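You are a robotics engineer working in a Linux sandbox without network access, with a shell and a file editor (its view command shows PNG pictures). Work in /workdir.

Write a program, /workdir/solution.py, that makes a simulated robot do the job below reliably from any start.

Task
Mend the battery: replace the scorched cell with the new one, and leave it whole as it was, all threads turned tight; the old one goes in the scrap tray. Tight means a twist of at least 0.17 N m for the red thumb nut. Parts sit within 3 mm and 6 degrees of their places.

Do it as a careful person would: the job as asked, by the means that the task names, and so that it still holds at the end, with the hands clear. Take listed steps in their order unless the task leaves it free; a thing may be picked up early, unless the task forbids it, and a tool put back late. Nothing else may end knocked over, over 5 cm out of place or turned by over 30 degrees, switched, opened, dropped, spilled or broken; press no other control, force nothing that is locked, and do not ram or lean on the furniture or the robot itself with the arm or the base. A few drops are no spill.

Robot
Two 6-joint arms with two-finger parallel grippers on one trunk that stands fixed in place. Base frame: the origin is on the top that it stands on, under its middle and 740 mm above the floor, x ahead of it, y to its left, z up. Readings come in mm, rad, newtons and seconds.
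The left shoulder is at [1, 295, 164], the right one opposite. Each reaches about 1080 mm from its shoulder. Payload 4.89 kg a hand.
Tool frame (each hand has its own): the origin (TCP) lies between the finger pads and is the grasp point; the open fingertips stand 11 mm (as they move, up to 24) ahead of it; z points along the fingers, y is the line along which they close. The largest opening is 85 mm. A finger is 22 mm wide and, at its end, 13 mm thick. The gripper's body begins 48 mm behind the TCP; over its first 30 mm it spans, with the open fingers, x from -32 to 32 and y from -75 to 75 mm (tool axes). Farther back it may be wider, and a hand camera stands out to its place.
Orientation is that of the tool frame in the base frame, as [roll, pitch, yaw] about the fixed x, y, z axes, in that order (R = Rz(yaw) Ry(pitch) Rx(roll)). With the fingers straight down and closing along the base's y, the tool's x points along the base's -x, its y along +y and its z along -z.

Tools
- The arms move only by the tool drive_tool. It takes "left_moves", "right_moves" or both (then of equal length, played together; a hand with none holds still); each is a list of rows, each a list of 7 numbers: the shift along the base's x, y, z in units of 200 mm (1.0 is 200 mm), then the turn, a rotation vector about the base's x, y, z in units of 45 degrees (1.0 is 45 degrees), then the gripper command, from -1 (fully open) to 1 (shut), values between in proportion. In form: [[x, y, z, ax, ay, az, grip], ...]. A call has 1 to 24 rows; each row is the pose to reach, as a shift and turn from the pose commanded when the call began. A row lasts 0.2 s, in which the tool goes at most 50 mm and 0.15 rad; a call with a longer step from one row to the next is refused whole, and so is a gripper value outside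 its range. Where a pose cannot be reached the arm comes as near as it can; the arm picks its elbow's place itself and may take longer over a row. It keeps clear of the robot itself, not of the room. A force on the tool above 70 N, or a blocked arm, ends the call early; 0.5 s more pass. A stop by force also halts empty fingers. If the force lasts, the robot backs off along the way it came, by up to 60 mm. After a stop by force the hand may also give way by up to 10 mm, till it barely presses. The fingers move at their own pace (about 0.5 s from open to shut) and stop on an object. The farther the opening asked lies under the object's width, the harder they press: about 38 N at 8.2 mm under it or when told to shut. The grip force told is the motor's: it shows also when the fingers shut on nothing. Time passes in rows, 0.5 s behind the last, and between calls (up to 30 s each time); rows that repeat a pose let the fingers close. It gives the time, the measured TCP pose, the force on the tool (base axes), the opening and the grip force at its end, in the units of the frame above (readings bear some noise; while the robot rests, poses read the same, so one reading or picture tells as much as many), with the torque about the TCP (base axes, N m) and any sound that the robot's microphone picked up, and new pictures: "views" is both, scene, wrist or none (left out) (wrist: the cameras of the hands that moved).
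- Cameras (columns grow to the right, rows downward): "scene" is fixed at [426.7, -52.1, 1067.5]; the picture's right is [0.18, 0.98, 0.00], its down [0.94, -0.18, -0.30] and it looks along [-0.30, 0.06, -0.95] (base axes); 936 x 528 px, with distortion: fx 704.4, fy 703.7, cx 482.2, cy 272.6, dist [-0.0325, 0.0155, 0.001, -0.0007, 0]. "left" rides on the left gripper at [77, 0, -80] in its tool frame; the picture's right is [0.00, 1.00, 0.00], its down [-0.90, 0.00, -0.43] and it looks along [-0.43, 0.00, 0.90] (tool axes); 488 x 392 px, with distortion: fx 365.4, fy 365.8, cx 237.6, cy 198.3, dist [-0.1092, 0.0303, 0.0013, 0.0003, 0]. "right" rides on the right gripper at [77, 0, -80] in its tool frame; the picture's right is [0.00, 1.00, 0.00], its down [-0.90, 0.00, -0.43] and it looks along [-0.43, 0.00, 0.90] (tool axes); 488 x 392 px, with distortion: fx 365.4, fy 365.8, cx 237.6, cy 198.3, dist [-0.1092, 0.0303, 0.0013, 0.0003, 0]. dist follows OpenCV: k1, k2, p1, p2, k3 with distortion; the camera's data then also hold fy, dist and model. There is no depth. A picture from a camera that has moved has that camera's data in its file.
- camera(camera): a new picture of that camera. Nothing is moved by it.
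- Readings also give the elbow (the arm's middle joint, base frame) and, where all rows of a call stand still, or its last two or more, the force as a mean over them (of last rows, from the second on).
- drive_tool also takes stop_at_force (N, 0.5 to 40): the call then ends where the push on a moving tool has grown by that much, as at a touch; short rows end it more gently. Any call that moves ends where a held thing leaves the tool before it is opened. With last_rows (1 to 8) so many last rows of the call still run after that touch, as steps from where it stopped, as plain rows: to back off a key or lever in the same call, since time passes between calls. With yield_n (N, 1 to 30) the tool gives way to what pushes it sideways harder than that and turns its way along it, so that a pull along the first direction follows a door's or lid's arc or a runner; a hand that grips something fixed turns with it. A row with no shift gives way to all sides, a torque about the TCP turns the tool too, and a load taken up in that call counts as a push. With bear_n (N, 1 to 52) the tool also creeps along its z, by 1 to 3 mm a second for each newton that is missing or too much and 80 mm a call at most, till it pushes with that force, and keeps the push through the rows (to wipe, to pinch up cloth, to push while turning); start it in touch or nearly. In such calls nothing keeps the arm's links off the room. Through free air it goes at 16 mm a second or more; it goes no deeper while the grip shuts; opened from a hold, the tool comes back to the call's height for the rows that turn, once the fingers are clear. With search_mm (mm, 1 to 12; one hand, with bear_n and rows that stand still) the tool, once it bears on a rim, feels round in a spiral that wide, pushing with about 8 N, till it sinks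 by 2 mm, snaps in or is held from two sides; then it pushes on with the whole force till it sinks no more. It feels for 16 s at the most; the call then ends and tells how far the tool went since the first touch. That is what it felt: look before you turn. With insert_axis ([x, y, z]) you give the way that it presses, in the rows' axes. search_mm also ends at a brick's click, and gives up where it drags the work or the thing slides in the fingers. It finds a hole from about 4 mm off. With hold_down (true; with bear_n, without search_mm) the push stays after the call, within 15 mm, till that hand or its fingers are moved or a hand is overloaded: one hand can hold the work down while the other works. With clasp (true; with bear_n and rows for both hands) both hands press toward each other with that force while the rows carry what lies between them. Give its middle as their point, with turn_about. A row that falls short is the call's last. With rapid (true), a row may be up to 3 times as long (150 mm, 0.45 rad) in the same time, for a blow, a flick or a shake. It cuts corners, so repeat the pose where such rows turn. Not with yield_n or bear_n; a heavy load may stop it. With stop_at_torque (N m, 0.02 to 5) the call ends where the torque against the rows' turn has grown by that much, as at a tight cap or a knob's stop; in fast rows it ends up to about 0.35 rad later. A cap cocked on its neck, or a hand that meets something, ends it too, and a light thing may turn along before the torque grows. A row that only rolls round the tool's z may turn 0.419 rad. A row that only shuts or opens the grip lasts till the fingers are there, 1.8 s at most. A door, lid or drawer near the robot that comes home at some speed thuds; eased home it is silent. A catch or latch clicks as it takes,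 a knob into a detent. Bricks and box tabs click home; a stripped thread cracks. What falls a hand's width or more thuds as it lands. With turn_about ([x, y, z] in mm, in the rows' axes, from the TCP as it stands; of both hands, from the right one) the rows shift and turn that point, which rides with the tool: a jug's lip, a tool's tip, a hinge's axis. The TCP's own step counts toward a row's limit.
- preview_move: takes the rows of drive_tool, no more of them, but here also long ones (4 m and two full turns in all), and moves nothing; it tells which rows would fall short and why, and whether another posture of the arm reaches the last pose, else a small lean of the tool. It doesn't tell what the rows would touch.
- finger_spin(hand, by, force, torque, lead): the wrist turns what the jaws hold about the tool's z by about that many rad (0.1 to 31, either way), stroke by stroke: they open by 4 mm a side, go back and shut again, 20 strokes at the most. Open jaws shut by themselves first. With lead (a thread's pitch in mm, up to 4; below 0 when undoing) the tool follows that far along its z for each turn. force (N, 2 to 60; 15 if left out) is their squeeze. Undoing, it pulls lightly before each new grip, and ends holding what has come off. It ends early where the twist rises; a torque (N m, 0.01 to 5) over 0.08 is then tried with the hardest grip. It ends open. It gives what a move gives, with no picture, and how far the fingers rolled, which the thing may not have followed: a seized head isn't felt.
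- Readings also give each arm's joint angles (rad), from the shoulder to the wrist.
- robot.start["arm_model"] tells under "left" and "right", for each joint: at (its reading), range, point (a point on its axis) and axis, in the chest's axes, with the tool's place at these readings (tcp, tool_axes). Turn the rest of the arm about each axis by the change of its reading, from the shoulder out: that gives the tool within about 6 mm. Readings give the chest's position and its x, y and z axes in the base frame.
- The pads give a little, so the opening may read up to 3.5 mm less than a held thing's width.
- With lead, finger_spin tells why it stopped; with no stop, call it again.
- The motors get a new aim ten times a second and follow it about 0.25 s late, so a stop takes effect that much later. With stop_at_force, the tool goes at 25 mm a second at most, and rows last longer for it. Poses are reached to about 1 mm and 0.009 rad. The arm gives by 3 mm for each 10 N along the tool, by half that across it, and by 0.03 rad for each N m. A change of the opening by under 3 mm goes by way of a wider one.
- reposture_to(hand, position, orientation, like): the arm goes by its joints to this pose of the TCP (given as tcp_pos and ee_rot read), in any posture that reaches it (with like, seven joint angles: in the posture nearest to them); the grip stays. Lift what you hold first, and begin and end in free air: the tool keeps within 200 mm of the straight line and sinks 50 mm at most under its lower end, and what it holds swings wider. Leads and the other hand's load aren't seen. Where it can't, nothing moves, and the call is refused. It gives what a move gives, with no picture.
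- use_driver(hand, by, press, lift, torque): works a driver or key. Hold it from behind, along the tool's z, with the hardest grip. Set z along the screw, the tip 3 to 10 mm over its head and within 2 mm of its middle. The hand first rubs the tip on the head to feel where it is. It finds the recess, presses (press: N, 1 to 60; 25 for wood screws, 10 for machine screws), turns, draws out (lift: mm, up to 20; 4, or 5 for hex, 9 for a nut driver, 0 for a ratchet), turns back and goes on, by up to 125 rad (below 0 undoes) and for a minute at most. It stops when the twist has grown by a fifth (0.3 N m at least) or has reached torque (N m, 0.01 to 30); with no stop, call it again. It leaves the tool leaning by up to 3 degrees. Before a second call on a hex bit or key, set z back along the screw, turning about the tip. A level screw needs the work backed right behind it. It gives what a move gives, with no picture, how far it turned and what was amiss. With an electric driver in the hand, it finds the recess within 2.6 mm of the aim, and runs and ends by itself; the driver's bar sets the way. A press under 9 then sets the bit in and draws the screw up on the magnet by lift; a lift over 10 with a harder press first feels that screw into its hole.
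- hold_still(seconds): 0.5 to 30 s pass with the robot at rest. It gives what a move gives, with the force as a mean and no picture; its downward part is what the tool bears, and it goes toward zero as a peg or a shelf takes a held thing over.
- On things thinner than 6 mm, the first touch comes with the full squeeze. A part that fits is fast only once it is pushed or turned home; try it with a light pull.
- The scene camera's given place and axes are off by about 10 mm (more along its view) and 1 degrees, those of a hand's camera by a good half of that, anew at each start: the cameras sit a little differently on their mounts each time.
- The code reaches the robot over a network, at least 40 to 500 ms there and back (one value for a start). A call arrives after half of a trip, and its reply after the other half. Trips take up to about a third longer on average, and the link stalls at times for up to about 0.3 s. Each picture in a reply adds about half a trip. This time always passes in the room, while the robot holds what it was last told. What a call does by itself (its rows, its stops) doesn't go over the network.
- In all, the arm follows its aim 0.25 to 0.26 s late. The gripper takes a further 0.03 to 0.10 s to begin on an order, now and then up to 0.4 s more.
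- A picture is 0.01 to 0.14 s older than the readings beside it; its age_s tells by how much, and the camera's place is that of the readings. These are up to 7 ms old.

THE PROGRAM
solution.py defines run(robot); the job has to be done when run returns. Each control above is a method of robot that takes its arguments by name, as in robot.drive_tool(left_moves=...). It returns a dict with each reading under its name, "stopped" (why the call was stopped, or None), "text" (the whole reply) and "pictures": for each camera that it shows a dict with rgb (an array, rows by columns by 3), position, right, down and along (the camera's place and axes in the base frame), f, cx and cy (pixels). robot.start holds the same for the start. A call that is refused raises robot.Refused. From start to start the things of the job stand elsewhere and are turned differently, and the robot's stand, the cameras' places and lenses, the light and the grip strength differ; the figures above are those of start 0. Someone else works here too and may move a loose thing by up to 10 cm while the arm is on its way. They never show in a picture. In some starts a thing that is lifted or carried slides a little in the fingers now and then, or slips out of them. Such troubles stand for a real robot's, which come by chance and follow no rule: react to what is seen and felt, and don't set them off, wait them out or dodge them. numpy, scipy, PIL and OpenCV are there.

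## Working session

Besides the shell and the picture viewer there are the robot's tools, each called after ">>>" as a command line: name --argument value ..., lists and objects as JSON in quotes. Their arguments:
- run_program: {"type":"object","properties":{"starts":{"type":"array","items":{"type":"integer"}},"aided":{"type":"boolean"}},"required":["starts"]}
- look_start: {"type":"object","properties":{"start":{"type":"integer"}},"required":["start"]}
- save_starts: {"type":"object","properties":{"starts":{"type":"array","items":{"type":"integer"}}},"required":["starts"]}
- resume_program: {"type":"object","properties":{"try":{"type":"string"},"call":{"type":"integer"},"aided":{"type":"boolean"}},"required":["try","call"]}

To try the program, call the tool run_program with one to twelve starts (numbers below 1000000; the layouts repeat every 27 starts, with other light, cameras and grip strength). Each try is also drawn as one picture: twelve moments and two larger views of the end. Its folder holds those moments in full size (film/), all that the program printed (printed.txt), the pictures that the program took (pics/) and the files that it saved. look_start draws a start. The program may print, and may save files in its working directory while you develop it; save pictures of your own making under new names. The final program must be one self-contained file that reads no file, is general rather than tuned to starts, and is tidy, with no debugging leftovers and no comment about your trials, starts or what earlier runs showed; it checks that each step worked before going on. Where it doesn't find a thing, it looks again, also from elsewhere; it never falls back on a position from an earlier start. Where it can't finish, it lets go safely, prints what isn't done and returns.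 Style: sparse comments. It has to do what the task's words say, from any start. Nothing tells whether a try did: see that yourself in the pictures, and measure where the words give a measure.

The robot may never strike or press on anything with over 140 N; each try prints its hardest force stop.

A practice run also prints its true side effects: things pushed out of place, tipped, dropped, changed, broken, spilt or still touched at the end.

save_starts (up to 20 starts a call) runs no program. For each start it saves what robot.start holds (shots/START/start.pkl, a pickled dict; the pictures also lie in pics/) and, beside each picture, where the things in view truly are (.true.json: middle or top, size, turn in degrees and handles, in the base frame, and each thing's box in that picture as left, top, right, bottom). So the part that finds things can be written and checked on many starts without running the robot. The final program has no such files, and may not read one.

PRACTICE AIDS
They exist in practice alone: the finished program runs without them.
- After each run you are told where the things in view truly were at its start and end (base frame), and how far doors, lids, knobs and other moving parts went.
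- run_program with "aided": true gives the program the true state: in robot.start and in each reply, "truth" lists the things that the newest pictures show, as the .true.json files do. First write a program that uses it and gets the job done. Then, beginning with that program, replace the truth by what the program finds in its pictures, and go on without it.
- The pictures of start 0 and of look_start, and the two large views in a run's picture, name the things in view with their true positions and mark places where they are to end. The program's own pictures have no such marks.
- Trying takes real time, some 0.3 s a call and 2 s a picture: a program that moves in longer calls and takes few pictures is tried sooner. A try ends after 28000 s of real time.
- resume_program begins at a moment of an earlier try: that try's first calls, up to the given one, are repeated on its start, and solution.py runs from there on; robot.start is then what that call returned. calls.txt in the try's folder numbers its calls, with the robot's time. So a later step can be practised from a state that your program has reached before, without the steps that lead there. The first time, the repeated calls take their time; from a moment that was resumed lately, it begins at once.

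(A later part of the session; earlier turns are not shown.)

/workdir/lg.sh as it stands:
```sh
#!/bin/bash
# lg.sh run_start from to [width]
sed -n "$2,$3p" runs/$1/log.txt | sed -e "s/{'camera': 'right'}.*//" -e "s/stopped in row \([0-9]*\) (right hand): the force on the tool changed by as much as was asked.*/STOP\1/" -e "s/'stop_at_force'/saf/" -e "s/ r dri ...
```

```bash
cd /workdir && ./lg.sh 015_start7 30 80 250; for r in runs/015*; do echo $r; grep -h SLIDE $r/log.txt | cut -c1-120; done
```

```text
 28.9 > sight (new cell, (0.88, [257.3 -109.1 9. ] z[-1. 0.06 0. ] yaw -164))
 28.9 ##### Done: find the pack.
 33.1 19 [238.1 -109. 145. ] yaw -150 lean 0.5 gap 85.1 F [0.6 -0.1 0.3] Tz 0.04 
 33.1 20 r camer 
 33.1 > sight (new cell, (0.94, [238.3 -108.3 9. ] z[-1. 0.06 0. ] yaw -166))
 37.1 22 [238.2 -106.8 146.4] yaw -90 lean 0.3 gap 85.1 F [0.5 0.1 -0.4] Tz 0.00 
 37.1 23 r camer 
 37.1 > sight (new cell, (0.93, [238.6 -108.1 9. ] z[-1. 0.07 0. ] yaw -165))
 37.1 > locate (new cell, True, [238.4 -108.2 9. ] z[1. -0.07 -0. ] yaw -156, TRUE, [([238.0, -108.0, 9.0], 86.0, 90)])
 39.5 25 [238.7 -106.9 149. ] yaw -90 lean 0.3 gap 85.1 F [-0.3 0.3 0.2] Tz 0.02 
 44.4 26 [254.7 -109.9 148.7] yaw -184 lean 45.0 gap 34.0 F [-0.6 -0.3 -0.6] Tz 0.02 
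 46.2 27 [256.8 -109.8 49.2] yaw -184 lean 45.1 gap 34.0 F [0.3 -0.2 -1. ] Tz -0.02 
 47.3 28 [255.7 -109.1 50.5] yaw -184 lean 44.9 gap 34.0 F [0.9 0.1 0.9] Tz 0.01 
 48.3 29 [256.8 -109.7 50.4] yaw -184 lean 45.0 gap 34.0 F [-0.5 0.9 -0.8] Tz -0.01 
 49.5 30 [257. -109.5 50.3] yaw -184 lean 45.1 gap 34.0 F [0.3 0. 0.7] Tz -0.04 
 49.5 31 r camer 
 49.5 > refit (new cell, [238.8 -108.3 9. ] z[1. -0.07 -0. ] yaw -164, was, [238.4 -108.2 9. ] z[1. -0.07 -0. ] yaw -156, tool-d, [-0.3 -0. -0.3], TRUE, [([238.0, -108.0, 9.0], 86.0, 90)])
 52.5 32 {saf: 4.5} [255.2 -108.9 27.5] yaw -184 lean 45.0 gap 34.0 F [-0.3 -0.5 -0.3] Tz 0.02 
 53.5 33 [255.9 -109.5 27.2] yaw -184 lean 45.0 gap 34.0 F [0.1 -0.7 -0.5] Tz 0.00 
 54.9 34 [256. -109.5 27.3] yaw -184 lean 45.0 gap 17.9 F [-0.2 0.6 0.4] Tz 0.01 
 56.7 35 {saf: 8.0} [256.1 -109.5 29.3] yaw -184 lean 45.0 gap 17.9 F [0.6 0.6 -0.3] Tz 0.00 
 58.5 36 r hold_ {seconds: 1.0} [256.1 -109.5 29.3] yaw -184 lean 45.0 gap 17.9 F [-0.2 0.9 -0.9] Tz 0.01 
 60.2 37 {saf: 4.5} [256. -109.3 34.4] yaw -184 lean 45.0 gap 17.9 F [-0.3 0.4 -0.8] Tz -0.02 
 62.8 39 [256.3 -109.8 175.8] yaw -184 lean 45.0 gap 17.9 F [0.8 0. -1.1] Tz -0.01 
 66.4 40 [262.4 152.6 172.3] yaw -184 lean 45.4 gap 17.9 F [0.6 0. -1.2] Tz 0.01 
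 66.4 41 r camer 
 66.4 > carry_over (new cell, SLIDE, [0.7 -0.4 -0.6], (7.0, 0))
 69.0 42 [263.8 149.9 76.7] yaw -184 lean 45.2 gap 0.0 F [0. 0.5 0.3] Tz -0.03 heard: thud
 69.0 ##### Trouble: the fingers have lost their hold.
 70.0 43 [263.7 150. 76.9] yaw -184 lean 45.2 gap 0.0 F [-0.2 0.1 -0.2] Tz -0.02 stopped in row 1 (right hand): the held thing left the tool; the commanded pose is now the measured one heard: thud
 70.0 ##### Trouble: stopped in row 1 (right hand): the held thing left the tool; the commanded pose is now the measured one.
 71.0 44 [263.7 150. 76.9] yaw -184 lean 45.2 gap 0.0 F [-0.7 0.6 0.2] Tz 0.01 
 73.9 45 {saf: 5.0} [264.6 149.3 104.4] yaw -184 lean 45.1 gap 0.0 F [-0.4 -0.1 0. ] Tz 0.00 
 76.2 47 [264.3 149. 145. ] yaw -184 lean 45.1 gap 0.0 F [0. 0.4 -0.1] Tz 0.04 
 78.8 48 [263.1 150. 146.6] yaw -180 lean 0.2 gap 85.0 F [0.5 -0.6 -0.6] Tz -0.01 
 78.8 49 r camer 
 78.8 > sight (new cell, None)
 82.8 51 [263.8 150.9 143.8] yaw -240 lean 0.3 gap 85.0 F [-0.2 1.3 -0.4] Tz -0.01 
 82.8 52 r camer 
 82.8 > sight (new cell, None)
 88.7 54 [259.6 -32.9 257.2] yaw -93 lean 0.5 gap 85.0 F [0.1 0.4 0.4] Tz 0.02 
 92.1 55 [262.1 -151.2 331.2] yaw 0 lean 0.6 gap 85.0 F [0. 0.5 0.2] Tz -0.02 
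 92.1 56 r camer 
 92.1 > sight (new cell, None)
 95.9 58 [260.1 152.5 330. ] yaw 0 lean 0.1 gap 85.0 F [-0.8 0.2 -0.4] Tz 0.00 
 95.9 59 r camer 
 95.9 > sight (new cell, None)
 99.0 61 [130.3 128.6 279.6] yaw -20 lean 0.0 gap 85.0 F [-0.2 0.3 -0.3] Tz 0.01 
 99.0 62 r camer 
 99.0 > sight (new cell, None)
 102.8 64 [70.4 -170.5 280.3] yaw -20 lean 0.2 gap 85.0 F [-0.4 -0.6 0.2] Tz 0.03 
runs/015_start0
 154.9    > carry_over ('nut', 'SLIDE', '[-0.1  0.4  0.8]', (9.0, 0))
 284.7    > carry_over ('nut', 'SLIDE', '[-0.2 -0.   1. ]', (11.0, 1))
 307.8    > carry_over ('lid', 'SLIDE', '[ 0.2  0.1 -0.4]', (90.0, 0))
 365.0    > carry_over ('scorched cell', 'SLIDE', '[ 0.4  0.6 -0.7]', (130.0, 1))
 408.6    > carry_over ('new cell', 'SLIDE', '[-0.2 -0.5 -0.2]', (-106.0, 0))
 467.1    > carry_over ('lid', 'SLIDE', '[-0.5  0.5 -0.2]', (90.0, 1))
 507.6    > carry_over ('nut', 'SLIDE', '[ 0.2 -0.3  0.7]', (48.0, 1))
runs/015_start1
 152.9    > carry_over ('nut', 'SLIDE', '[-0.4 -0.5  0.3]', (8.0, 0))
 287.0    > carry_over ('nut', 'SLIDE', '[-1.3  1.2 -0.4]', (11.0, 0))
 314.5    > carry_over ('lid', 'SLIDE', '[-0.6 -0.   0.4]', (90.0, 0))
 365.7    > carry_over ('scorched cell', 'SLIDE', '[ 0.1  0.1 -0.5]', (131.0, 0))
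 403.2    > carry_over ('new cell', 'SLIDE', '[-0.1 -0.6 -0.2]', (-138.0, 1))
 447.5    > carry_over ('lid', 'SLIDE', '[ 0.3  1.7 -0.7]', (90.0, 0))
 522.1    > carry_over ('nut', 'SLIDE', '[ 0.6 -0.8  0.6]', (16.0, 1))
runs/015_start19
  50.3    > carry_over ('new cell', 'SLIDE', '[ 0.1 -1.  -0.4]', (153.0, 0))
 185.2    > carry_over ('nut', 'SLIDE', '[0.4 0.5 0.2]', (6.0, 1))
 312.6    > carry_over ('nut', 'SLIDE', '[-0.5  0.2 -0. ]', (8.0, 1))
 336.9    > carry_over ('lid', 'SLIDE', '[-0.5 -0.9 -0.4]', (90.0, 0))
 389.2    > carry_over ('scorched cell', 'SLIDE', '[-0.6  1.  -0. ]', (130.0, 0))
 427.0    > carry_over ('new cell', 'SLIDE', '[0.2 0.1 0.1]', (173.0, 0))
 466.2    > carry_over ('lid', 'SLIDE', '[-0.3 -0.1  0.1]', (90.0, 0))
 506.0    > carry_over ('nut', 'SLIDE', '[-0.2  0.8 -0.7]', (44.0, 0))
runs/015_start4
 153.2    > carry_over ('nut', 'SLIDE', '[-0.1  0.5 -0.2]', (5.0, 1))
 283.9    > carry_over ('nut', 'SLIDE', '[0.4 0.1 0.1]', (11.0, 0))
 307.7    > carry_over ('lid', 'SLIDE', '[ 0.4  0.2 -0.2]', (90.0, 0))
 368.8    > carry_over ('scorched cell', 'SLIDE', '[0.3 0.5 0.5]', (70.0, 0))
 379.7    > carry_over ('scorched cell', 'SLIDE', '[0.5 0.5 1. ]', (70.0, 0))
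 457.4    > carry_over ('scorched cell', 'SLIDE', '[-0.3 -0.6  0.8]', (84.0, 0))
 497.5    > carry_over ('new cell', 'SLIDE', '[ 0.1 -0.4  0. ]', (18.0, 0))
 537.8    > carry_over ('lid', 'SLIDE', '[ 0.1 -0.2  0.6]', (90.0, 0))
 578.2    > carry_over ('nut', 'SLIDE', '[ 0.3 -0.3 -0. ]', (49.0, 1))
runs/015_start6
  55.3    > carry_over ('new cell', 'SLIDE', '[-0.3  0.5  0.2]', (153.0, 0))
 193.5    > carry_over ('nut', 'SLIDE', '[ 0.7 -0.2  0.9]', (6.0, 0))
 328.9    > carry_over ('nut', 'SLIDE', '[ 0.1 -0.1  0.2]', (10.0, 1))
 354.9    > carry_over ('lid', 'SLIDE', '[-0.2  0.4  0.7]', (90.0, 1))
 405.2    > carry_over ('scorched cell', 'SLIDE', '[-0.   1.1 -0.2]', (131.0, 0))
 444.6    > carry_over ('new cell', 'SLIDE', '[ 0.3  0.3 -0.5]', (114.0, 0))
 490.2    > carry_over ('lid', 'SLIDE', '[0.3 0.4 0.6]', (90.0, 0))
 534.3    > carry_over ('nut', 'SLIDE', '[-0.6  0.4 -0. ]', (44.0, 1))
runs/015_start7
  66.4    > carry_over ('new cell', 'SLIDE', '[ 0.7 -0.4 -0.6]', (7.0, 0))
```

```bash
cd /workdir && grep -m1 "torque grew" runs/015_start19/log.txt | cut -c100-420; for r in runs/0{08,09,10,11,12}_start0; do echo $r $(wc -l < $r/printed.txt); done; tail -42 runs/012_start0/printed.txt | cut -c1-150; sed -n '385,400p' runs/015_start19/calls.txt | cut -c1-150
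```

```text
 0.3 0.1] Tz 0.02 stopped in row 2 (right hand): the torque grew by the amount asked; the commanded pose is now the measured one
runs/008_start0 45
runs/009_start0 13
runs/010_start0 69
runs/011_start0 67
runs/012_start0 97
go [ 129.3 -119.4  109.6] r t 631.3 [ 129.4 -119.2  109.6] yaw -52.0 z [-0.006  0.008] F [-0.5, -0.9, -0.4] T [-0.02, 0.03, 0.04] gap 31.6 0.1 | 
go [ 129.3 -119.4  109.6] r t 632.3 [ 129.3 -119.3  109.6] yaw -52.0 z [-0.006  0.008] F [0.2, 0.3, 0.5] T [-0.04, 0.01, -0.02] gap 25.0 11.0 | 
go [ 129.3 -119.4  109.4] r t 635.3 [ 129.4 -120.   109.3] yaw -127.8 z [0.008 0.009] F [-0.4, -0.3, -0.4] T [0.01, 0.01, 0.01] gap 25.0 10.9 | 
go [ 129.3 -119.4  109.4] r t 636.3 [ 129.4 -120.   109.3] yaw -127.8 z [0.008 0.009] F [-0.2, -0.5, -0.7] T [0.01, 0.02, 0.02] gap 32.0 0.0 | 
go [ 129.3 -119.4  109.4] r t 637.9 [ 129.4 -119.4  109.8] yaw -51.8 z [-0.003  0.009] F [0.4, -0.1, -0.5] T [0.02, -0.01, 0.02] gap 32.0 0.0 | 
go [ 129.3 -119.4  109.4] r t 638.9 [ 129.1 -119.7  109.8] yaw -51.8 z [-0.004  0.008] F [-1.2, -1.7, 1.1] T [-0.08, 0.05, -0.01] gap 24.0 9.3 | 
go [ 129.3 -119.4  109.2] r t 641.8 [ 129.6 -119.7  109.6] yaw -128.2 z [0.008 0.008] F [2.3, 0.5, -0.3] T [-0.02, 0.0, -0.02] gap 24.0 9.7 | 
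go [ 129.3 -119.4  109.2] r t 642.6 [ 129.6 -119.7  109.5] yaw -127.8 z [0.007 0.006] F [0.3, 0.3, 0.2] T [-0.01, 0.01, 0.03] gap 31.6 0.2 | 
go [ 129.3 -119.4  109.2] r t 644.2 [ 129.  -119.4  109.3] yaw -51.9 z [-0.005  0.009] F [-0.7, -0.5, 0.3] T [-0.02, -0.01, 0.04] gap 31.6 0.1 | 
go [ 129.3 -119.4  109.2] r t 645.2 [ 129.2 -119.4  109.3] yaw -51.9 z [-0.005  0.009] F [-0.2, -0.9, -0.4] T [0.01, 0.04, 0.0] gap 25.0 9.3 | 
go [ 129.3 -119.4  109. ] r t 648.9 [ 129.9 -119.2  109.2] yaw -128.0 z [0.008 0.008] F [0.4, -0.2, -0.6] T [-0.02, -0.02, -0.03] gap 25.0 9.6 | 
go [ 129.3 -119.4  109. ] r t 650.7 [ 129.7 -119.1  109.4] yaw -128.0 z [0.008 0.008] F [-0.9, 0.5, -0.7] T [-0.04, 0.0, -0.04] gap 31.9 0.0 | 
go [ 129.3 -119.4  109. ] r t 652.3 [ 128.4 -119.1  109.1] yaw -51.7 z [-0.006  0.009] F [0.4, 1.0, -0.6] T [0.0, -0.01, -0.01] gap 31.9 0.1 | 
go [ 129.3 -119.4  109. ] r t 653.2 [ 128.5 -119.2  109.2] yaw -51.8 z [-0.007  0.007] F [0.4, -0.4, 1.3] T [0.0, 0.01, 0.0] gap 24.5 9.3 | 
go [ 129.3 -119.4  108.8] r t 654.8 [ 129.  -118.9  109. ] yaw -82.8 z [-0.001  0.01 ] F [-0.9, 0.1, 0.9] T [0.02, 0.05, -0.05] gap 23.8 8.5 | stopped
still r t 655.9 [ 129.  -118.9  109. ] yaw -82.7 z [-0.001  0.01 ] F [-0.6, 1.0, -0.7] T [0.02, -0.02, -0.03] gap 23.8 8.9 | 
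  pic right [('red thumb', [129.0, -120.0, 92.0], 172.0, 0), ('red thumb', [261.0, -100.0, 8.0], 49.0, 0)]
go [ 129.  -118.9  109. ] r t 657.0 [ 129.  -118.9  109. ] yaw -82.7 z [-0.001  0.01 ] F [-0.1, -0.8, -0.1] T [0.01, 0.0, -0.01] gap 31.8 0.0 | 
go [ 129.  -118.9  109. ] r t 658.2 [ 129.1 -118.8  108.9] yaw -51.8 z [-0.005  0.   ] F [0.0, -0.5, -0.6] T [0.0, -0.01, -0.02] gap 31.8 0.1 | 
go [ 129.  -118.9  109. ] r t 659.2 [ 129.1 -118.8  108.9] yaw -51.9 z [-0.005  0.   ] F [0.5, -0.8, 0.4] T [-0.05, 0.02, 0.0] gap 23.8 38.0 | 
still r t 660.2 [ 129.1 -118.8  108.9] yaw -51.9 z [-0.005  0.   ] F [0.8, 0.1, -0.8] T [0.0, 0.06, 0.01] gap 23.8 37.9 | 
RAMP
go [ 129.  -118.9  109. ] r t 661.8 [ 129.  -118.8  108.9] yaw -54.5 z [-0.003 -0.002] F [-0.1, 0.2, 0.0] T [-0.01, -0.06, 0.04] gap 23.8 37.7 | 
go [ 129.  -118.9  109. ] r t 663.4 [ 129.1 -118.7  108.9] yaw -57.9 z [-0.003 -0.002] F [0.4, 0.3, -0.3] T [-0.02, 0.03, 0.09] gap 23.8 38.1 | 
go [ 129.  -118.9  109. ] r t 665.0 [ 129.1 -118.7  108.9] yaw -60.6 z [-0.001 -0.001] F [1.3, -0.4, 0.0] T [0.0, -0.02, 0.06] gap 23.8 37.1 | 
go [ 129.  -118.9  109. ] r t 666.6 [ 129.1 -118.7  108.9] yaw -63.5 z [-0.001 -0.001] F [0.7, -0.7, -0.5] T [-0.05, -0.02, 0.09] gap 23.8 38.0 | 
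go [ 129.  -118.9  109. ] r t 668.2 [ 129.1 -118.7  108.9] yaw -66.5 z [-0.001 -0.001] F [0.7, 1.2, -1.0] T [-0.11, 0.06, 0.05] gap 23.8 38.0 | 
go [ 129.  -118.9  109. ] r t 669.8 [ 128.8 -119.2  108.9] yaw -69.5 z [-0.001 -0.001] F [-1.4, 1.8, 0.4] T [0.01, -0.07, 0.08] gap 23.8 38.1 | 
go [ 129.  -118.9  109. ] r t 671.3 [ 128.9 -119.2  108.9] yaw -72.5 z [-0.002  0.001] F [0.5, 0.5, -0.8] T [-0.07, 0.03, 0.1] gap 23.8 37.4 | 
go [ 129.  -118.9  109. ] r t 672.9 [ 128.9 -119.2  108.9] yaw -75.4 z [-0.002  0.002] F [-0.2, 0.3, 0.5] T [0.09, -0.02, 0.09] gap 23.8 37.6 | 
go [ 129.  -118.9  109. ] r t 674.5 [ 129.  -119.1  108.9] yaw -78.5 z [-0.002  0.002] F [0.6, 0.5, 0.2] T [-0.02, 0.0, 0.15] gap 23.8 37.8 | 
go [ 129.  -118.9  109. ] r t 676.1 [ 128.9 -118.9  108.9] yaw -81.4 z [0.001 0.002] F [3.6, 0.0, -0.4] T [-0.02, -0.04, 0.13] gap 23.8 37.9 | 
go [ 129.  -118.9  109. ] r t 677.7 [ 129.1 -118.9  108.8] yaw -84.5 z [-0.001  0.002] F [0.1, 1.2, -0.3] T [0.0, 0.05, 0.23] gap 23.8 37.9 | 
go [ 129.  -118.9  109. ] r t 679.3 [ 129.1 -118.8  108.8] yaw -87.3 z [0.001 0.002] F [-0.2, 0.0, -0.3] T [-0.05, 0.0, 0.17] gap 23.8 37.6 | 
go [ 129.  -118.9  109. ] r t 680.9 [ 129.2 -118.7  108.8] yaw -90.4 z [0.002 0.002] F [0.5, -0.3, 0.2] T [-0.01, -0.01, 0.21] gap 24.2 38.1 | 
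go [ 129.  -118.9  109. ] r t 682.4 [ 129.3 -118.6  108.8] yaw -93.3 z [0.002 0.002] F [1.5, 0.2, -0.3] T [-0.03, -0.05, 0.2] gap 24.2 37.8 | 
go [ 129.  -118.9  109. ] r t 684.0 [ 129.4 -118.5  108.8] yaw -96.2 z [0.002 0.003] F [0.7, 4.2, -0.2] T [-0.08, 0.03, 0.3] gap 24.2 37.8 | 
go [ 129.  -118.9  109. ] r t 685.6 [ 129.5 -118.9  108.8] yaw -99.3 z [0.002 0.005] F [1.4, 2.5, 0.4] T [0.11, 0.0, 0.27] gap 24.2 37.6 | 
go [ 129.  -118.9  109. ] r t 687.2 [ 129.3 -118.7  109. ] yaw -102.4 z [ 0.005 -0.001] F [4.8, -0.6, -0.3] T [-0.06, -0.03, 0.29] gap 25.0 37.7 | 
go [ 129.  -118.9  109. ] r t 688.8 [ 129.4 -118.4  109. ] yaw -105.4 z [0.004 0.001] F [4.6, -1.7, 0.7] T [-0.02, -0.02, 0.26] gap 25.0 37.7 | 
go [ 129.  -118.9  109. ] r t 690.4 [ 129.4 -118.4  109.1] yaw -108.4 z [0.005 0.004] F [3.4, 2.9, -0.4] T [0.08, -0.11, 0.2] gap 25.0 37.9 | 
  pic right [('red thumb', [129.0, -120.0, 92.0], 129.0, 0), ('red thumb', [261.0, -100.0, 8.0], 49.0, 0)]
385 730.4 s drive_tool
386 731.2 s drive_tool
387 732.0 s drive_tool
388 732.7 s drive_tool
389 733.5 s drive_tool
390 734.3 s drive_tool
391 735.2 s drive_tool
392 736.1 s drive_tool
393 737.2 s drive_tool
394 738.3 s hold_still
395 739.3 s hold_still
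396 740.4 s hold_still
397 741.5 s hold_still
398 742.6 s hold_still
399 743.6 s hold_still
400 744.7 s hold_still
```

```bash
cd /workdir && for r in 015_start0 015_start1 015_start4 015_start6; do echo $r; n=$(grep -n "run_down" runs/$r/log.txt | head -1 | cut -d: -f1); ./lg.sh $r $((n-10)) $((n+7)) 150 | sed -e 's/lean.*gap/gap/' -e 's/r hold_ {seconds: 0.5}/H/'; done
```

```text
015_start0
 593.3 293 [130.2 -119.3 110.9] yaw -128 gap 24.9 F [-0.4 0.3 3.1] Tz 0.01 
 599.8 294 [129.8 -119.7 110. ] yaw -128 gap 24.9 F [0.2 0.1 0. ] Tz -0.01 
 607.1 295 [130.1 -119.7 109.4] yaw -128 gap 24.9 F [-0.1 0.9 -2.7] Tz 0.01 
 614.5 296 [130.4 -119.2 110.7] yaw -128 gap 24.9 F [-0.1 -1. 2.6] Tz 0.02 
 621.6 297 [129.6 -119.4 109.4] yaw -128 gap 24.3 F [-0.5 0.5 0.2] Tz 0.16 
 622.7 298 H [129.6 -119.4 109.4] yaw -128 gap 24.3 F [0.1 0.6 -0.4] Tz 0.11 
 623.8 299 H [129.6 -119.4 109.4] yaw -128 gap 24.3 F [0.8 -0.9 0.4] Tz 0.14 
 624.8 300 H [129.6 -119.4 109.4] yaw -128 gap 24.3 F [-0.4 -0.5 0.5] Tz 0.12 
 625.9 301 H [129.6 -119.4 109.4] yaw -128 gap 24.3 F [1.2 -2. 0.4] Tz 0.10 
 626.9 302 [129.6 -119.4 109.4] yaw -128 gap 32.6 F [-0.3 0.9 0.3] Tz 0.01 
 626.9 > run_down 30
 629.9 303 [131. -120. 109.9] yaw -52 gap 32.6 F [0.6 0.6 0.1] Tz 0.04 
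 630.7 304 [130. -119.7 110.7] yaw -52 gap 32.6 F [-0.8 -0.3 0.7] Tz 0.00 
 631.4 305 [130. -119.9 109.6] yaw -52 gap 32.6 F [-0.6 0.8 0.1] Tz 0.01 
 632.4 306 [129.9 -120.1 109.8] yaw -52 gap 25.0 F [-0.9 -2.5 -0.1] Tz -0.05 
 633.6 307 {stop_at_torque: 0.24} [130. -119.9 109.6] yaw -54 gap 25.0 F [0. 0.5 -0.1] Tz -0.08 stopped in row 3 (right hand): the torque gre
 634.6 308 H [129.9 -119.9 109.6] yaw -54 gap 25.0 F [0.5 0.4 0.2] Tz -0.05 
 635.7 309 H [129.9 -119.9 109.6] yaw -54 gap 25.0 F [1.1 1.5 1.2] Tz -0.07 
015_start1
 611.3 303 [130.7 -120.5 112.6] yaw -128 gap 24.8 F [-1.1 -1.1 3.2] Tz 0.02 
 619.5 304 [130.7 -120.5 112.4] yaw -128 gap 24.8 F [0.2 -1.1 2.3] Tz -0.02 
 626.4 305 [130.1 -120.7 110.5] yaw -128 gap 24.8 F [-0.3 -3.2 3.3] Tz 0.02 
 633.4 306 [130.2 -120.3 110. ] yaw -128 gap 24.4 F [-0.7 -1.8 0.6] Tz -0.01 
 640.0 307 [129.7 -119.9 109. ] yaw -128 gap 24.7 F [-3.7 0.1 0.5] Tz 0.23 
 641.0 308 H [129.7 -119.9 109. ] yaw -128 gap 24.7 F [-3.4 0.3 0.2] Tz 0.22 
 642.1 309 H [129.7 -120. 109. ] yaw -128 gap 24.7 F [-2.4 0.2 -0.4] Tz 0.13 
 643.2 310 H [129.7 -120. 109. ] yaw -128 gap 24.7 F [-2.9 -0.3 1.4] Tz 0.14 
 644.2 311 H [129.8 -120. 109. ] yaw -128 gap 24.7 F [-2.5 0. 0.6] Tz 0.14 
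 645.2 312 [129.8 -120. 109. ] yaw -128 gap 32.2 F [0.5 -0.2 0.3] Tz 0.03 
 645.2 > run_down 30
 648.2 313 [130.5 -119.6 111.4] yaw -52 gap 32.2 F [-0.6 0.6 0.6] Tz -0.01 
 649.0 314 [129.7 -120. 110.1] yaw -52 gap 32.2 F [0.7 0.1 -0.1] Tz 0.02 
 649.9 315 [129.6 -120.1 110.2] yaw -52 gap 24.4 F [0.2 0.6 0.3] Tz -0.02 
 650.9 316 {stop_at_torque: 0.24} [129.5 -120.1 110.2] yaw -52 gap 24.4 F [0.4 0.2 0.5] Tz -0.08 stopped in row 2 (right hand): the torque gr
 651.9 317 H [129.5 -120.1 110.2] yaw -52 gap 24.4 F [1. 0.5 -0.3] Tz -0.03 
 653.0 318 H [129.5 -120.1 110.2] yaw -52 gap 24.4 F [0.4 0.3 -0.3] Tz -0.01 
 654.0 319 H [129.5 -120.1 110.2] yaw -52 gap 24.4 F [-1. -0.7 0.1] Tz 0.01 
015_start4
 663.8 401 [79.8 -169.4 113.3] yaw -128 gap 24.7 F [0.5 -0.6 2.4] Tz 0.01 
 670.4 402 [80. -169.9 111. ] yaw -128 gap 24.7 F [0.8 0.5 0.6] Tz -0.04 
 677.0 403 [80.4 -170. 111.1] yaw -128 gap 24.7 F [-0.1 -0.6 0.2] Tz -0.06 
 683.7 404 [80.2 -169.6 111.3] yaw -128 gap 24.7 F [-1.2 -3. 3.3] Tz 0.02 
 690.7 405 [79.3 -170.1 109.8] yaw -128 gap 24.7 F [-3.3 -2.6 0.3] Tz 0.19 
 691.7 406 H [79.3 -170.1 109.9] yaw -128 gap 24.7 F [-3.5 -2.5 0.3] Tz 0.16 
 692.8 407 H [79.4 -170.1 109.8] yaw -128 gap 24.7 F [-3.1 -2.1 0.5] Tz 0.15 
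 693.8 408 H [79.4 -170.1 109.8] yaw -128 gap 24.7 F [-1.8 -2.5 0.4] Tz 0.15 
 694.9 409 H [79.3 -170.2 109.7] yaw -128 gap 24.7 F [-0.7 -0.3 -0.1] Tz 0.04 
 695.9 410 [79.2 -170.1 111. ] yaw -128 gap 32.7 F [0.1 1. -0.2] Tz 0.02 
 695.9 > run_down 30
 698.8 411 [80.4 -169.7 109.1] yaw -52 gap 32.7 F [0.5 -0.1 -0.8] Tz -0.05 
 699.6 412 [80.2 -169.9 110.5] yaw -52 gap 32.7 F [-0.3 -0.3 0.7] Tz -0.06 
 700.3 413 [80.2 -170.4 109.4] yaw -52 gap 32.7 F [1.6 -0.2 0.1] Tz -0.02 
 701.1 414 [79.1 -170.2 110.4] yaw -52 gap 32.7 F [0. -1.1 -0.2] Tz 0.01 
 702.0 415 [79.3 -170. 110.5] yaw -52 gap 24.6 F [1. 1.2 1.2] Tz -0.03 
 703.1 416 {stop_at_torque: 0.24} [79.3 -170.1 110.4] yaw -53 gap 24.6 F [0.6 1.1 0. ] Tz -0.08 stopped in row 3 (right hand): the torque gre
 704.1 417 H [79.3 -170.1 110.4] yaw -53 gap 24.6 F [-0.1 -0.4 1. ] Tz -0.08 
015_start6
 623.5 318 [129.4 -20.5 111.3] yaw -128 gap 24.7 F [0.2 0.3 -0.3] Tz -0.05 
 630.2 319 [129.3 -20.6 111.5] yaw -128 gap 24.7 F [0.3 -0.2 0.6] Tz -0.02 
 637.0 320 [129.5 -20.5 110.9] yaw -128 gap 24.7 F [0.1 -0.4 0.4] Tz -0.02 
 643.5 321 [129.9 -20.6 110.3] yaw -128 gap 24.7 F [-0.1 0.2 0.2] Tz -0.05 
 650.1 322 [129.4 -20.3 109.6] yaw -127 gap 24.6 F [0.3 0.7 0.9] Tz 0.28 
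 651.3 323 H [129.4 -20.3 109.6] yaw -128 gap 24.6 F [0.5 -0.8 1.3] Tz 0.14 
 652.5 324 H [129.4 -20.3 109.6] yaw -128 gap 24.6 F [0.4 0.3 -0.6] Tz 0.12 
 653.6 325 H [129.4 -20.3 109.6] yaw -128 gap 24.6 F [-0.3 0.6 0. ] Tz 0.13 
 654.8 326 H [129.4 -20.3 109.6] yaw -128 gap 24.6 F [1.4 -0.1 0.5] Tz 0.12 
 655.8 327 [129.4 -20.3 109.6] yaw -128 gap 31.9 F [0.3 0.2 -0.9] Tz -0.02 
 655.8 > run_down 30
 658.9 328 [129.4 -20.2 110.1] yaw -52 gap 31.9 F [-0.5 -0.3 0.1] Tz 0.00 
 659.9 329 [129.4 -20.2 110.5] yaw -52 gap 24.9 F [0. -1.4 -0.2] Tz -0.04 
 661.1 330 {stop_at_torque: 0.24} [129.9 -20.3 110.3] yaw -54 gap 24.9 F [1.1 -0.9 0.9] Tz -0.19 stopped in row 3 (right hand): the torque gr
 662.2 331 H [129.9 -20.3 110.3] yaw -53 gap 24.9 F [0.6 1.2 1. ] Tz -0.03 
 663.4 332 H [129.9 -20.3 110.3] yaw -53 gap 24.9 F [0.6 0.2 0.3] Tz -0.05 
 664.5 333 H [129.8 -20.3 110.3] yaw -53 gap 24.9 F [1. 0.3 -0.4] Tz -0.07 
 665.7 334 H [129.8 -20.3 110.3] yaw -53 gap 24.9 F [1.8 0.5 0. ] Tz -0.06 
```

```bash
cd /workdir && n=$(grep -n "not where" runs/015_start1/log.txt | head -1 | cut -d: -f1); ./lg.sh 015_start1 $((n-8)) $n 250; echo; n=$(grep -n "not reached" runs/015_start4/log.txt | head -1 | cut -d: -f1);  ./lg.sh 015_start4 $((n-75)) $((n+125)) 330 | grep -v "preview" | grep -vE "^ *[0-9.]+ [0-9]+ r (camer|hold)" | cut -c1-260 | head -90; grep -c preview runs/015_start4/log.txt
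```

```text
 485.2 > locate (nut, True, [248.6 -6.1 11. ] z[-0.01 -0. 1. ] yaw -52, TRUE, [([248.0, -6.0, 8.0], 8.0, 0), ([138.0, 80.0, 8.0], 11.0, 0)])
 487.0 247 [249.1 -6.4 143.2] yaw -90 lean 0.6 gap 40.8 F [-0.3 -0.2 -0.1] Tz 0.02 
 488.5 248 [246.9 -6.8 45.6] yaw -90 lean 0.5 gap 40.8 F [0.2 0.2 1.3] Tz 0.01 
 489.3 249 [248.9 -6.4 48.7] yaw -90 lean 0.5 gap 40.8 F [0.3 -1. 0.8] Tz 0.02 
 490.1 250 [248.7 -5.5 45.6] yaw -90 lean 0.3 gap 40.8 F [0.1 0.6 -0.3] Tz 0.03 
 490.8 251 [248.8 -5.3 46.5] yaw -90 lean 0.5 gap 40.8 F [1.2 -0.1 0.4] Tz 0.01 
 490.8 252 r camer 
 490.8 > refit (nut, None, was, [248.6 -6.1 11. ] z[-0.01 -0. 1. ] yaw -52, tool-d, None, TRUE, [([270.0, 74.0, 8.0], 8.0, 0), ([138.0, 80.0, 8.0], 11.0, 0)])
 490.8 ##### Trouble: the nut is not where it was.

 295.4 99 [79. -130.1 135.4] yaw -90 lean 0.4 gap 30.2 F [0.4 -0.3 0. ] Tz -0.02 
 296.1 100 [80. -130.3 135.5] yaw -90 lean 0.3 gap 30.3 F [-0.1 0.5 -0.8] Tz -0.01 
 296.1 > refit (lid, [79.8 -129.9 80.5]  yaw 0, was, [79.8 -130.1 80.5]  yaw -0, tool-d, [-0.2 0. 0. ], TRUE, [([80.0, -130.0, 91.0], 90.0, 0)])
 298.6 102 {saf: 4.5} [79.9 -130.3 110.8] yaw -90 lean 0.2 gap 29.7 F [0.4 -0.2 0.6] Tz 0.01 
 299.6 103 [79.9 -130.2 110.9] yaw -90 lean 0.2 gap 14.2 F [0.3 0.3 0.7] Tz 0.00 
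 301.1 104 {saf: 8.0} [79.1 -130.5 114.5] yaw -90 lean 0.2 gap 14.2 F [0.3 0.3 -0.9] Tz 0.01 
 305.0 106 {saf: 4.5} [80. -130.5 138.2] yaw -90 lean 0.2 gap 14.2 F [0. -0.2 -0.2] Tz -0.01 
 305.9 108 [80.2 -129.5 152.2] yaw -90 lean 0.2 gap 14.2 F [0.1 -0.1 -1.1] Tz -0.02 
 307.7 109 [215.6 -106.1 153.7] yaw -90 lean 0.3 gap 14.2 F [0.7 -0.1 -1.1] Tz 0.05 
 307.7 > carry_over (lid, SLIDE, [0.4 0.2 -0.2], (90.0, 0))
 309.4 111 [214.3 -105.6 56.5] yaw -90 lean 0.1 gap 14.2 F [-0.1 -0.1 -1.4] Tz -0.02 
 312.2 112 {saf: 3.0} [214. -104.1 33.6] yaw -90 lean 0.1 gap 14.2 F [-0.1 -0.6 0.1] Tz 0.02 STOP11
 313.4 113 {saf: 3.0} [214.5 -104.1 33.5] yaw -90 lean 0.1 gap 14.2 F [1.3 0.3 -0.3] Tz -0.02 STOP3
 314.3 114 [214.5 -104.1 33.5] yaw -90 lean 0.1 gap 28.2 F [0.3 -0.9 -0.3] Tz 0.01 
 314.3 ##### Done: take the lid off.
 316.0 116 [214.1 -103.8 142.4] yaw -90 lean 0.1 gap 28.2 F [0.7 -1.3 0.6] Tz -0.03 
 317.8 117 [80.1 -130.3 161.3] yaw -90 lean 0.3 gap 85.6 F [0.3 -0.4 0.5] Tz 0.02 
 321.3 120 [79.5 -130.3 159.2] yaw -0 lean 0.1 gap 85.6 F [0.2 0.5 -0.4] Tz 0.02 
 321.3 > inspect_cells ([103.8 -82.1 44.5]  yaw -0, -130, -4, np.True_)
 321.3 ##### Done: find the scorched cell.
 328.2 123 [231.3 -19.7 200. ] yaw -45 lean 0.5 gap 85.6 F [-0.3 -0.4 0.1] Tz 0.03 
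 333.6 124 l drive [494.1 773.1 422. ] yaw -86 lean 0.1 gap 85.4 F [0.4 0.2 -0.7] Tz 0.01 
 336.2 126 [12.7 138. 201.3] yaw -60 lean 0.4 gap 85.6 F [0.6 -0.6 0.6] Tz 0.03 
 336.2 > sight (scrap tray, (0.99, [14. 137.8 15. ]  yaw -178))
 339.2 129 [16.2 137.6 198.6] yaw -0 lean 0.2 gap 85.6 F [0.9 0.1 -0.1] Tz 0.03 
 339.2 > sight (scrap tray, (0.99, [14.9 138.4 15. ]  yaw -178))
 339.2 > locate (scrap tray, True, [14.3 138.1 15. ]  yaw -178, TRUE, [([14.0, 138.0, 4.0], 92.0, None), ([14.0, 138.0, 15.0], 92.0, 0)])
 341.7 132 [190.1 136.9 198.2] yaw -0 lean 0.3 gap 27.2 F [0. -0.1 0.8] Tz 0.02 
 346.0 133 [190.5 -78.5 142.1] yaw -130 lean 0.4 gap 27.2 F [-0.9 -1.1 -0.1] Tz 0.01 
 347.6 134 [106.3 -78.6 144.1] yaw -130 lean 0.4 gap 27.2 F [-0.1 0.1 -0.6] Tz -0.03 
 348.4 135 [105.9 -81.3 109. ] yaw -130 lean 0.2 gap 27.2 F [0.8 0.1 0.3] Tz -0.01 
 349.1 136 [106.2 -78.6 109.3] yaw -130 lean 0.2 gap 27.2 F [-0.3 -0.9 -0.9] Tz 0.00 
 349.9 137 [107.4 -77.9 108.5] yaw -130 lean 0.3 gap 27.2 F [0.1 -0.3 0. ] Tz 0.02 
 350.6 138 [106.3 -78.8 107.9] yaw -130 lean 0.2 gap 27.2 F [0.5 0.3 -0.3] Tz 0.03 
 353.0 139 {saf: 4.5} [106.1 -78.9 81.6] yaw -130 lean 0.2 gap 27.2 F [0.3 -0.1 0.1] Tz 0.04 
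 353.9 140 [106.1 -78.9 81.6] yaw -130 lean 0.2 gap 18.4 F [0.4 -0.5 0. ] Tz 0.01 
 355.5 141 {saf: 8.0} [106. -78.9 84.2] yaw -130 lean 0.2 gap 18.4 F [0. 0. -0.5] Tz 0.00 
 359.2 143 {saf: 4.5} [105.7 -79.2 104.3] yaw -130 lean 0.2 gap 18.4 F [-1. -1. -1.7] Tz 0.00 
 363.1 164 [105.6 -79.7 190. ] yaw -130 lean 0.2 gap 18.4 F [0.1 0.6 -0.6] Tz -0.01 
 364.9 165 [230.2 -19. 227.2] yaw -130 lean 0.2 gap 18.4 F [0.2 -0.1 0. ] Tz 0.00 
 366.4 166 [230. -20. 227.9] yaw -150 lean 0.3 gap 18.4 F [-0.4 -0.3 -0.5] Tz 0.00 
 368.8 167 [37.2 140.5 189. ] yaw -150 lean 0.0 gap 18.4 F [-1. -0.7 -0.7] Tz 0.01 
 368.8 > carry_over (scorched cell, SLIDE, [0.3 0.5 0.5], (70.0, 0))
 368.8 > refit (scrap tray, [13.3 137.9 15. ]  yaw -178, was, [14.3 138.1 15. ]  yaw -178, tool-d, [1. 0.4 0. ], TRUE, [([14.0, 138.0, 4.0], 92.0, None), ([14.0, 138.0, 15.0], 92.0, 0)])
 370.6 170 [38.5 140.7 97.5] yaw -150 lean 0.6 gap 18.4 F [0.1 -0.2 0.2] Tz -0.02 
 372.8 171 {saf: 3.0} [38. 141. 83.1] yaw -150 lean 0.6 gap 18.4 F [0. 0. -0.5] Tz 0.03 right hand out of reach, approached as far as the arm can: row 8 (row 8: the arm would meet the robots body; short by 6.0 mm and 0.0 rad)
 372.8 ##### Trouble: a pose was not reached.
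 373.5 172 [38. 141. 83.1] yaw -150 lean 0.6 gap 18.4 F [-0.1 0. 1. ] Tz 0.00 
 376.1 173 {saf: 5.0} [38.2 141.3 111.6] yaw -150 lean 0.2 gap 18.4 F [-0.7 -0.4 -0.2] Tz 0.00 
 377.6 175 [38.3 140.6 188.3] yaw -150 lean 0.2 gap 18.4 F [-0.4 0.2 -0.6] Tz 0.05 
 379.7 176 [232.8 57.5 186.5] yaw -150 lean 0.2 gap 18.4 F [0. -0.7 -0.9] Tz 0.01 
 379.7 > carry_over (scorched cell, SLIDE, [0.5 0.5 1. ], (70.0, 0))
 381.4 178 [233.7 57.9 95.3] yaw -150 lean 0.3 gap 18.4 F [-0.1 0.9 -0.3] Tz 0.03 
 384.4 179 {saf: 3.0} [233.9 56.7 69.8] yaw -150 lean 0.2 gap 18.4 F [0.5 0.1 0.1] Tz 0.02 STOP12
 385.5 180 {saf: 3.0} [233.9 56.7 69.8] yaw -150 lean 0.2 gap 18.4 F [0. -0.3 0.6] Tz 0.02 STOP2
 386.4 181 [233.9 56.7 69.7] yaw -150 lean 0.2 gap 31.3 F [0.5 0.6 -0.5] Tz -0.03 
 387.9 183 [234. 57.1 141.7] yaw -150 lean 0.2 gap 31.3 F [0.5 0.1 -0.1] Tz 0.00 
 391.6 184 [229.2 -19.9 200.2] yaw -45 lean 0.1 gap 84.8 F [0.5 -0.6 0.3] Tz 0.00 
 394.2 186 [13.5 136.5 197.5] yaw -30 lean 0.5 gap 84.8 F [-0.6 0.1 0.3] Tz -0.02 
 394.2 > sight (scrap tray, (0.99, [14.6 138.2 15. ]  yaw -178))
 397.1 189 [16. 139.3 201.9] yaw -90 lean 0.1 gap 84.8 F [-0.6 0.3 -0.2] Tz 0.07 
 397.1 > sight (scrap tray, (0.99, [13.8 137.6 15. ]  yaw -178))
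 397.1 > locate (scrap tray, True, [14.2 137.8 15. ]  yaw -178, TRUE, [([14.0, 138.0, 4.0], 92.0, None), ([14.0, 138.0, 15.0], 92.0, 0)])
 399.8 192 [229.5 55.5 146.4] yaw -90 lean 0.2 gap 84.8 F [0.4 0.1 0.2] Tz -0.01 
 399.8 > sight (scorched cell, None)
 402.7 195 [230.9 53.7 144.5] yaw -30 lean 0.2 gap 84.8 F [0.6 -0.1 0.4] Tz 0.01 
 402.7 > sight (scorched cell, (0.86, [229.7 54.9 32.5]  yaw 150))
 407.4 198 [230.1 55.2 144.6] yaw -150 lean 0.2 gap 84.8 F [0.1 -0.1 0.1] Tz 0.00 
 407.4 > sight (scorched cell, (0.86, [231.3 55. 32.5]  yaw 26))
 407.4 > locate (scorched cell, True, [230.6 54.6 32.5]  yaw 26, TRUE, [([230.0, 54.0, 33.0], 70.0, 0)])
 410.5 201 [230.7 54.3 142.8] yaw -105 lean 0.3 gap 33.8 F [0.2 -0.5 0.5] Tz 0.00 
 411.8 202 [231. 54.9 95.6] yaw -105 lean 0.3 gap 33.8 F [-0.3 0.3 -0.5] Tz 0.01 
 412.6 203 [231.1 54.8 97. ] yaw -105 lean 0.4 gap 33.8 F [0.2 -0.4 0. ] Tz -0.01 
 413.4 204 [230.1 54.3 95.9] yaw -105 lean 0.4 gap 33.8 F [0. -0.3 0.1] Tz 0.00 
 413.4 > refit (scorched cell, None, was, [230.6 54.6 32.5]  yaw 26, tool-d, None, TRUE, [([230.0, 54.0, 33.0], 70.0, 0)])
 413.4 ##### Trouble: the scorched cell is not where it was.
 416.1 206 {saf: 5.0} [229.1 53.9 123.8] yaw -105 lean 0.3 gap 33.8 F [0.2 0.1 0. ] Tz -0.01 
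 416.9 208 [229.1 54.3 142.2] yaw -105 lean 0.3 gap 33.8 F [-0.2 0.1 -0.4] Tz 0.00 
 419.5 209 [230.5 -20. 200.2] yaw -45 lean 0.2 gap 84.6 F [0.4 0.1 -0.1] Tz -0.01 
 422.1 211 [14.8 137.1 199.7] yaw -30 lean 0.2 gap 84.6 F [0. 0.1 -0.1] Tz 0.03 
 422.1 > sight (scrap tray, (0.99, [14.3 138. 15. ]  yaw -178))
 425.0 214 [14.4 138.8 199.6] yaw -90 lean 0.1 gap 84.6 F [0.3 0.1 0.2] Tz 0.00 
 425.0 > sight (scrap tray, (0.99, [14. 137.9 15. ]  yaw -178))
 425.0 > locate (scrap tray, True, [14.1 137.9 15. ]  yaw -178, TRUE, [([14.0, 138.0, 4.0], 92.0, None), ([14.0, 138.0, 15.0], 92.0, 0)])
 427.7 217 [230.3 53.4 143.4] yaw -90 lean 0.4 gap 84.6 F [0.4 -0.7 -0.7] Tz 0.04 
 427.7 > sight (scorched cell, None)
 430.7 220 [230.5 55.6 146.7] yaw -30 lean 0.1 gap 84.6 F [0.2 -0.7 -0.3] Tz -0.01 
 430.7 > sight (scorched cell, (0.85, [230.1 54.8 32.5]  yaw 26))
 435.4 223 [230.7 55. 145.4] yaw -150 lean 0.4 gap 84.6 F [0.1 0.4 0.2] Tz -0.03 
 435.4 > sight (scorched cell, (0.85, [231.3 55.2 32.5]  yaw 26))
51
```

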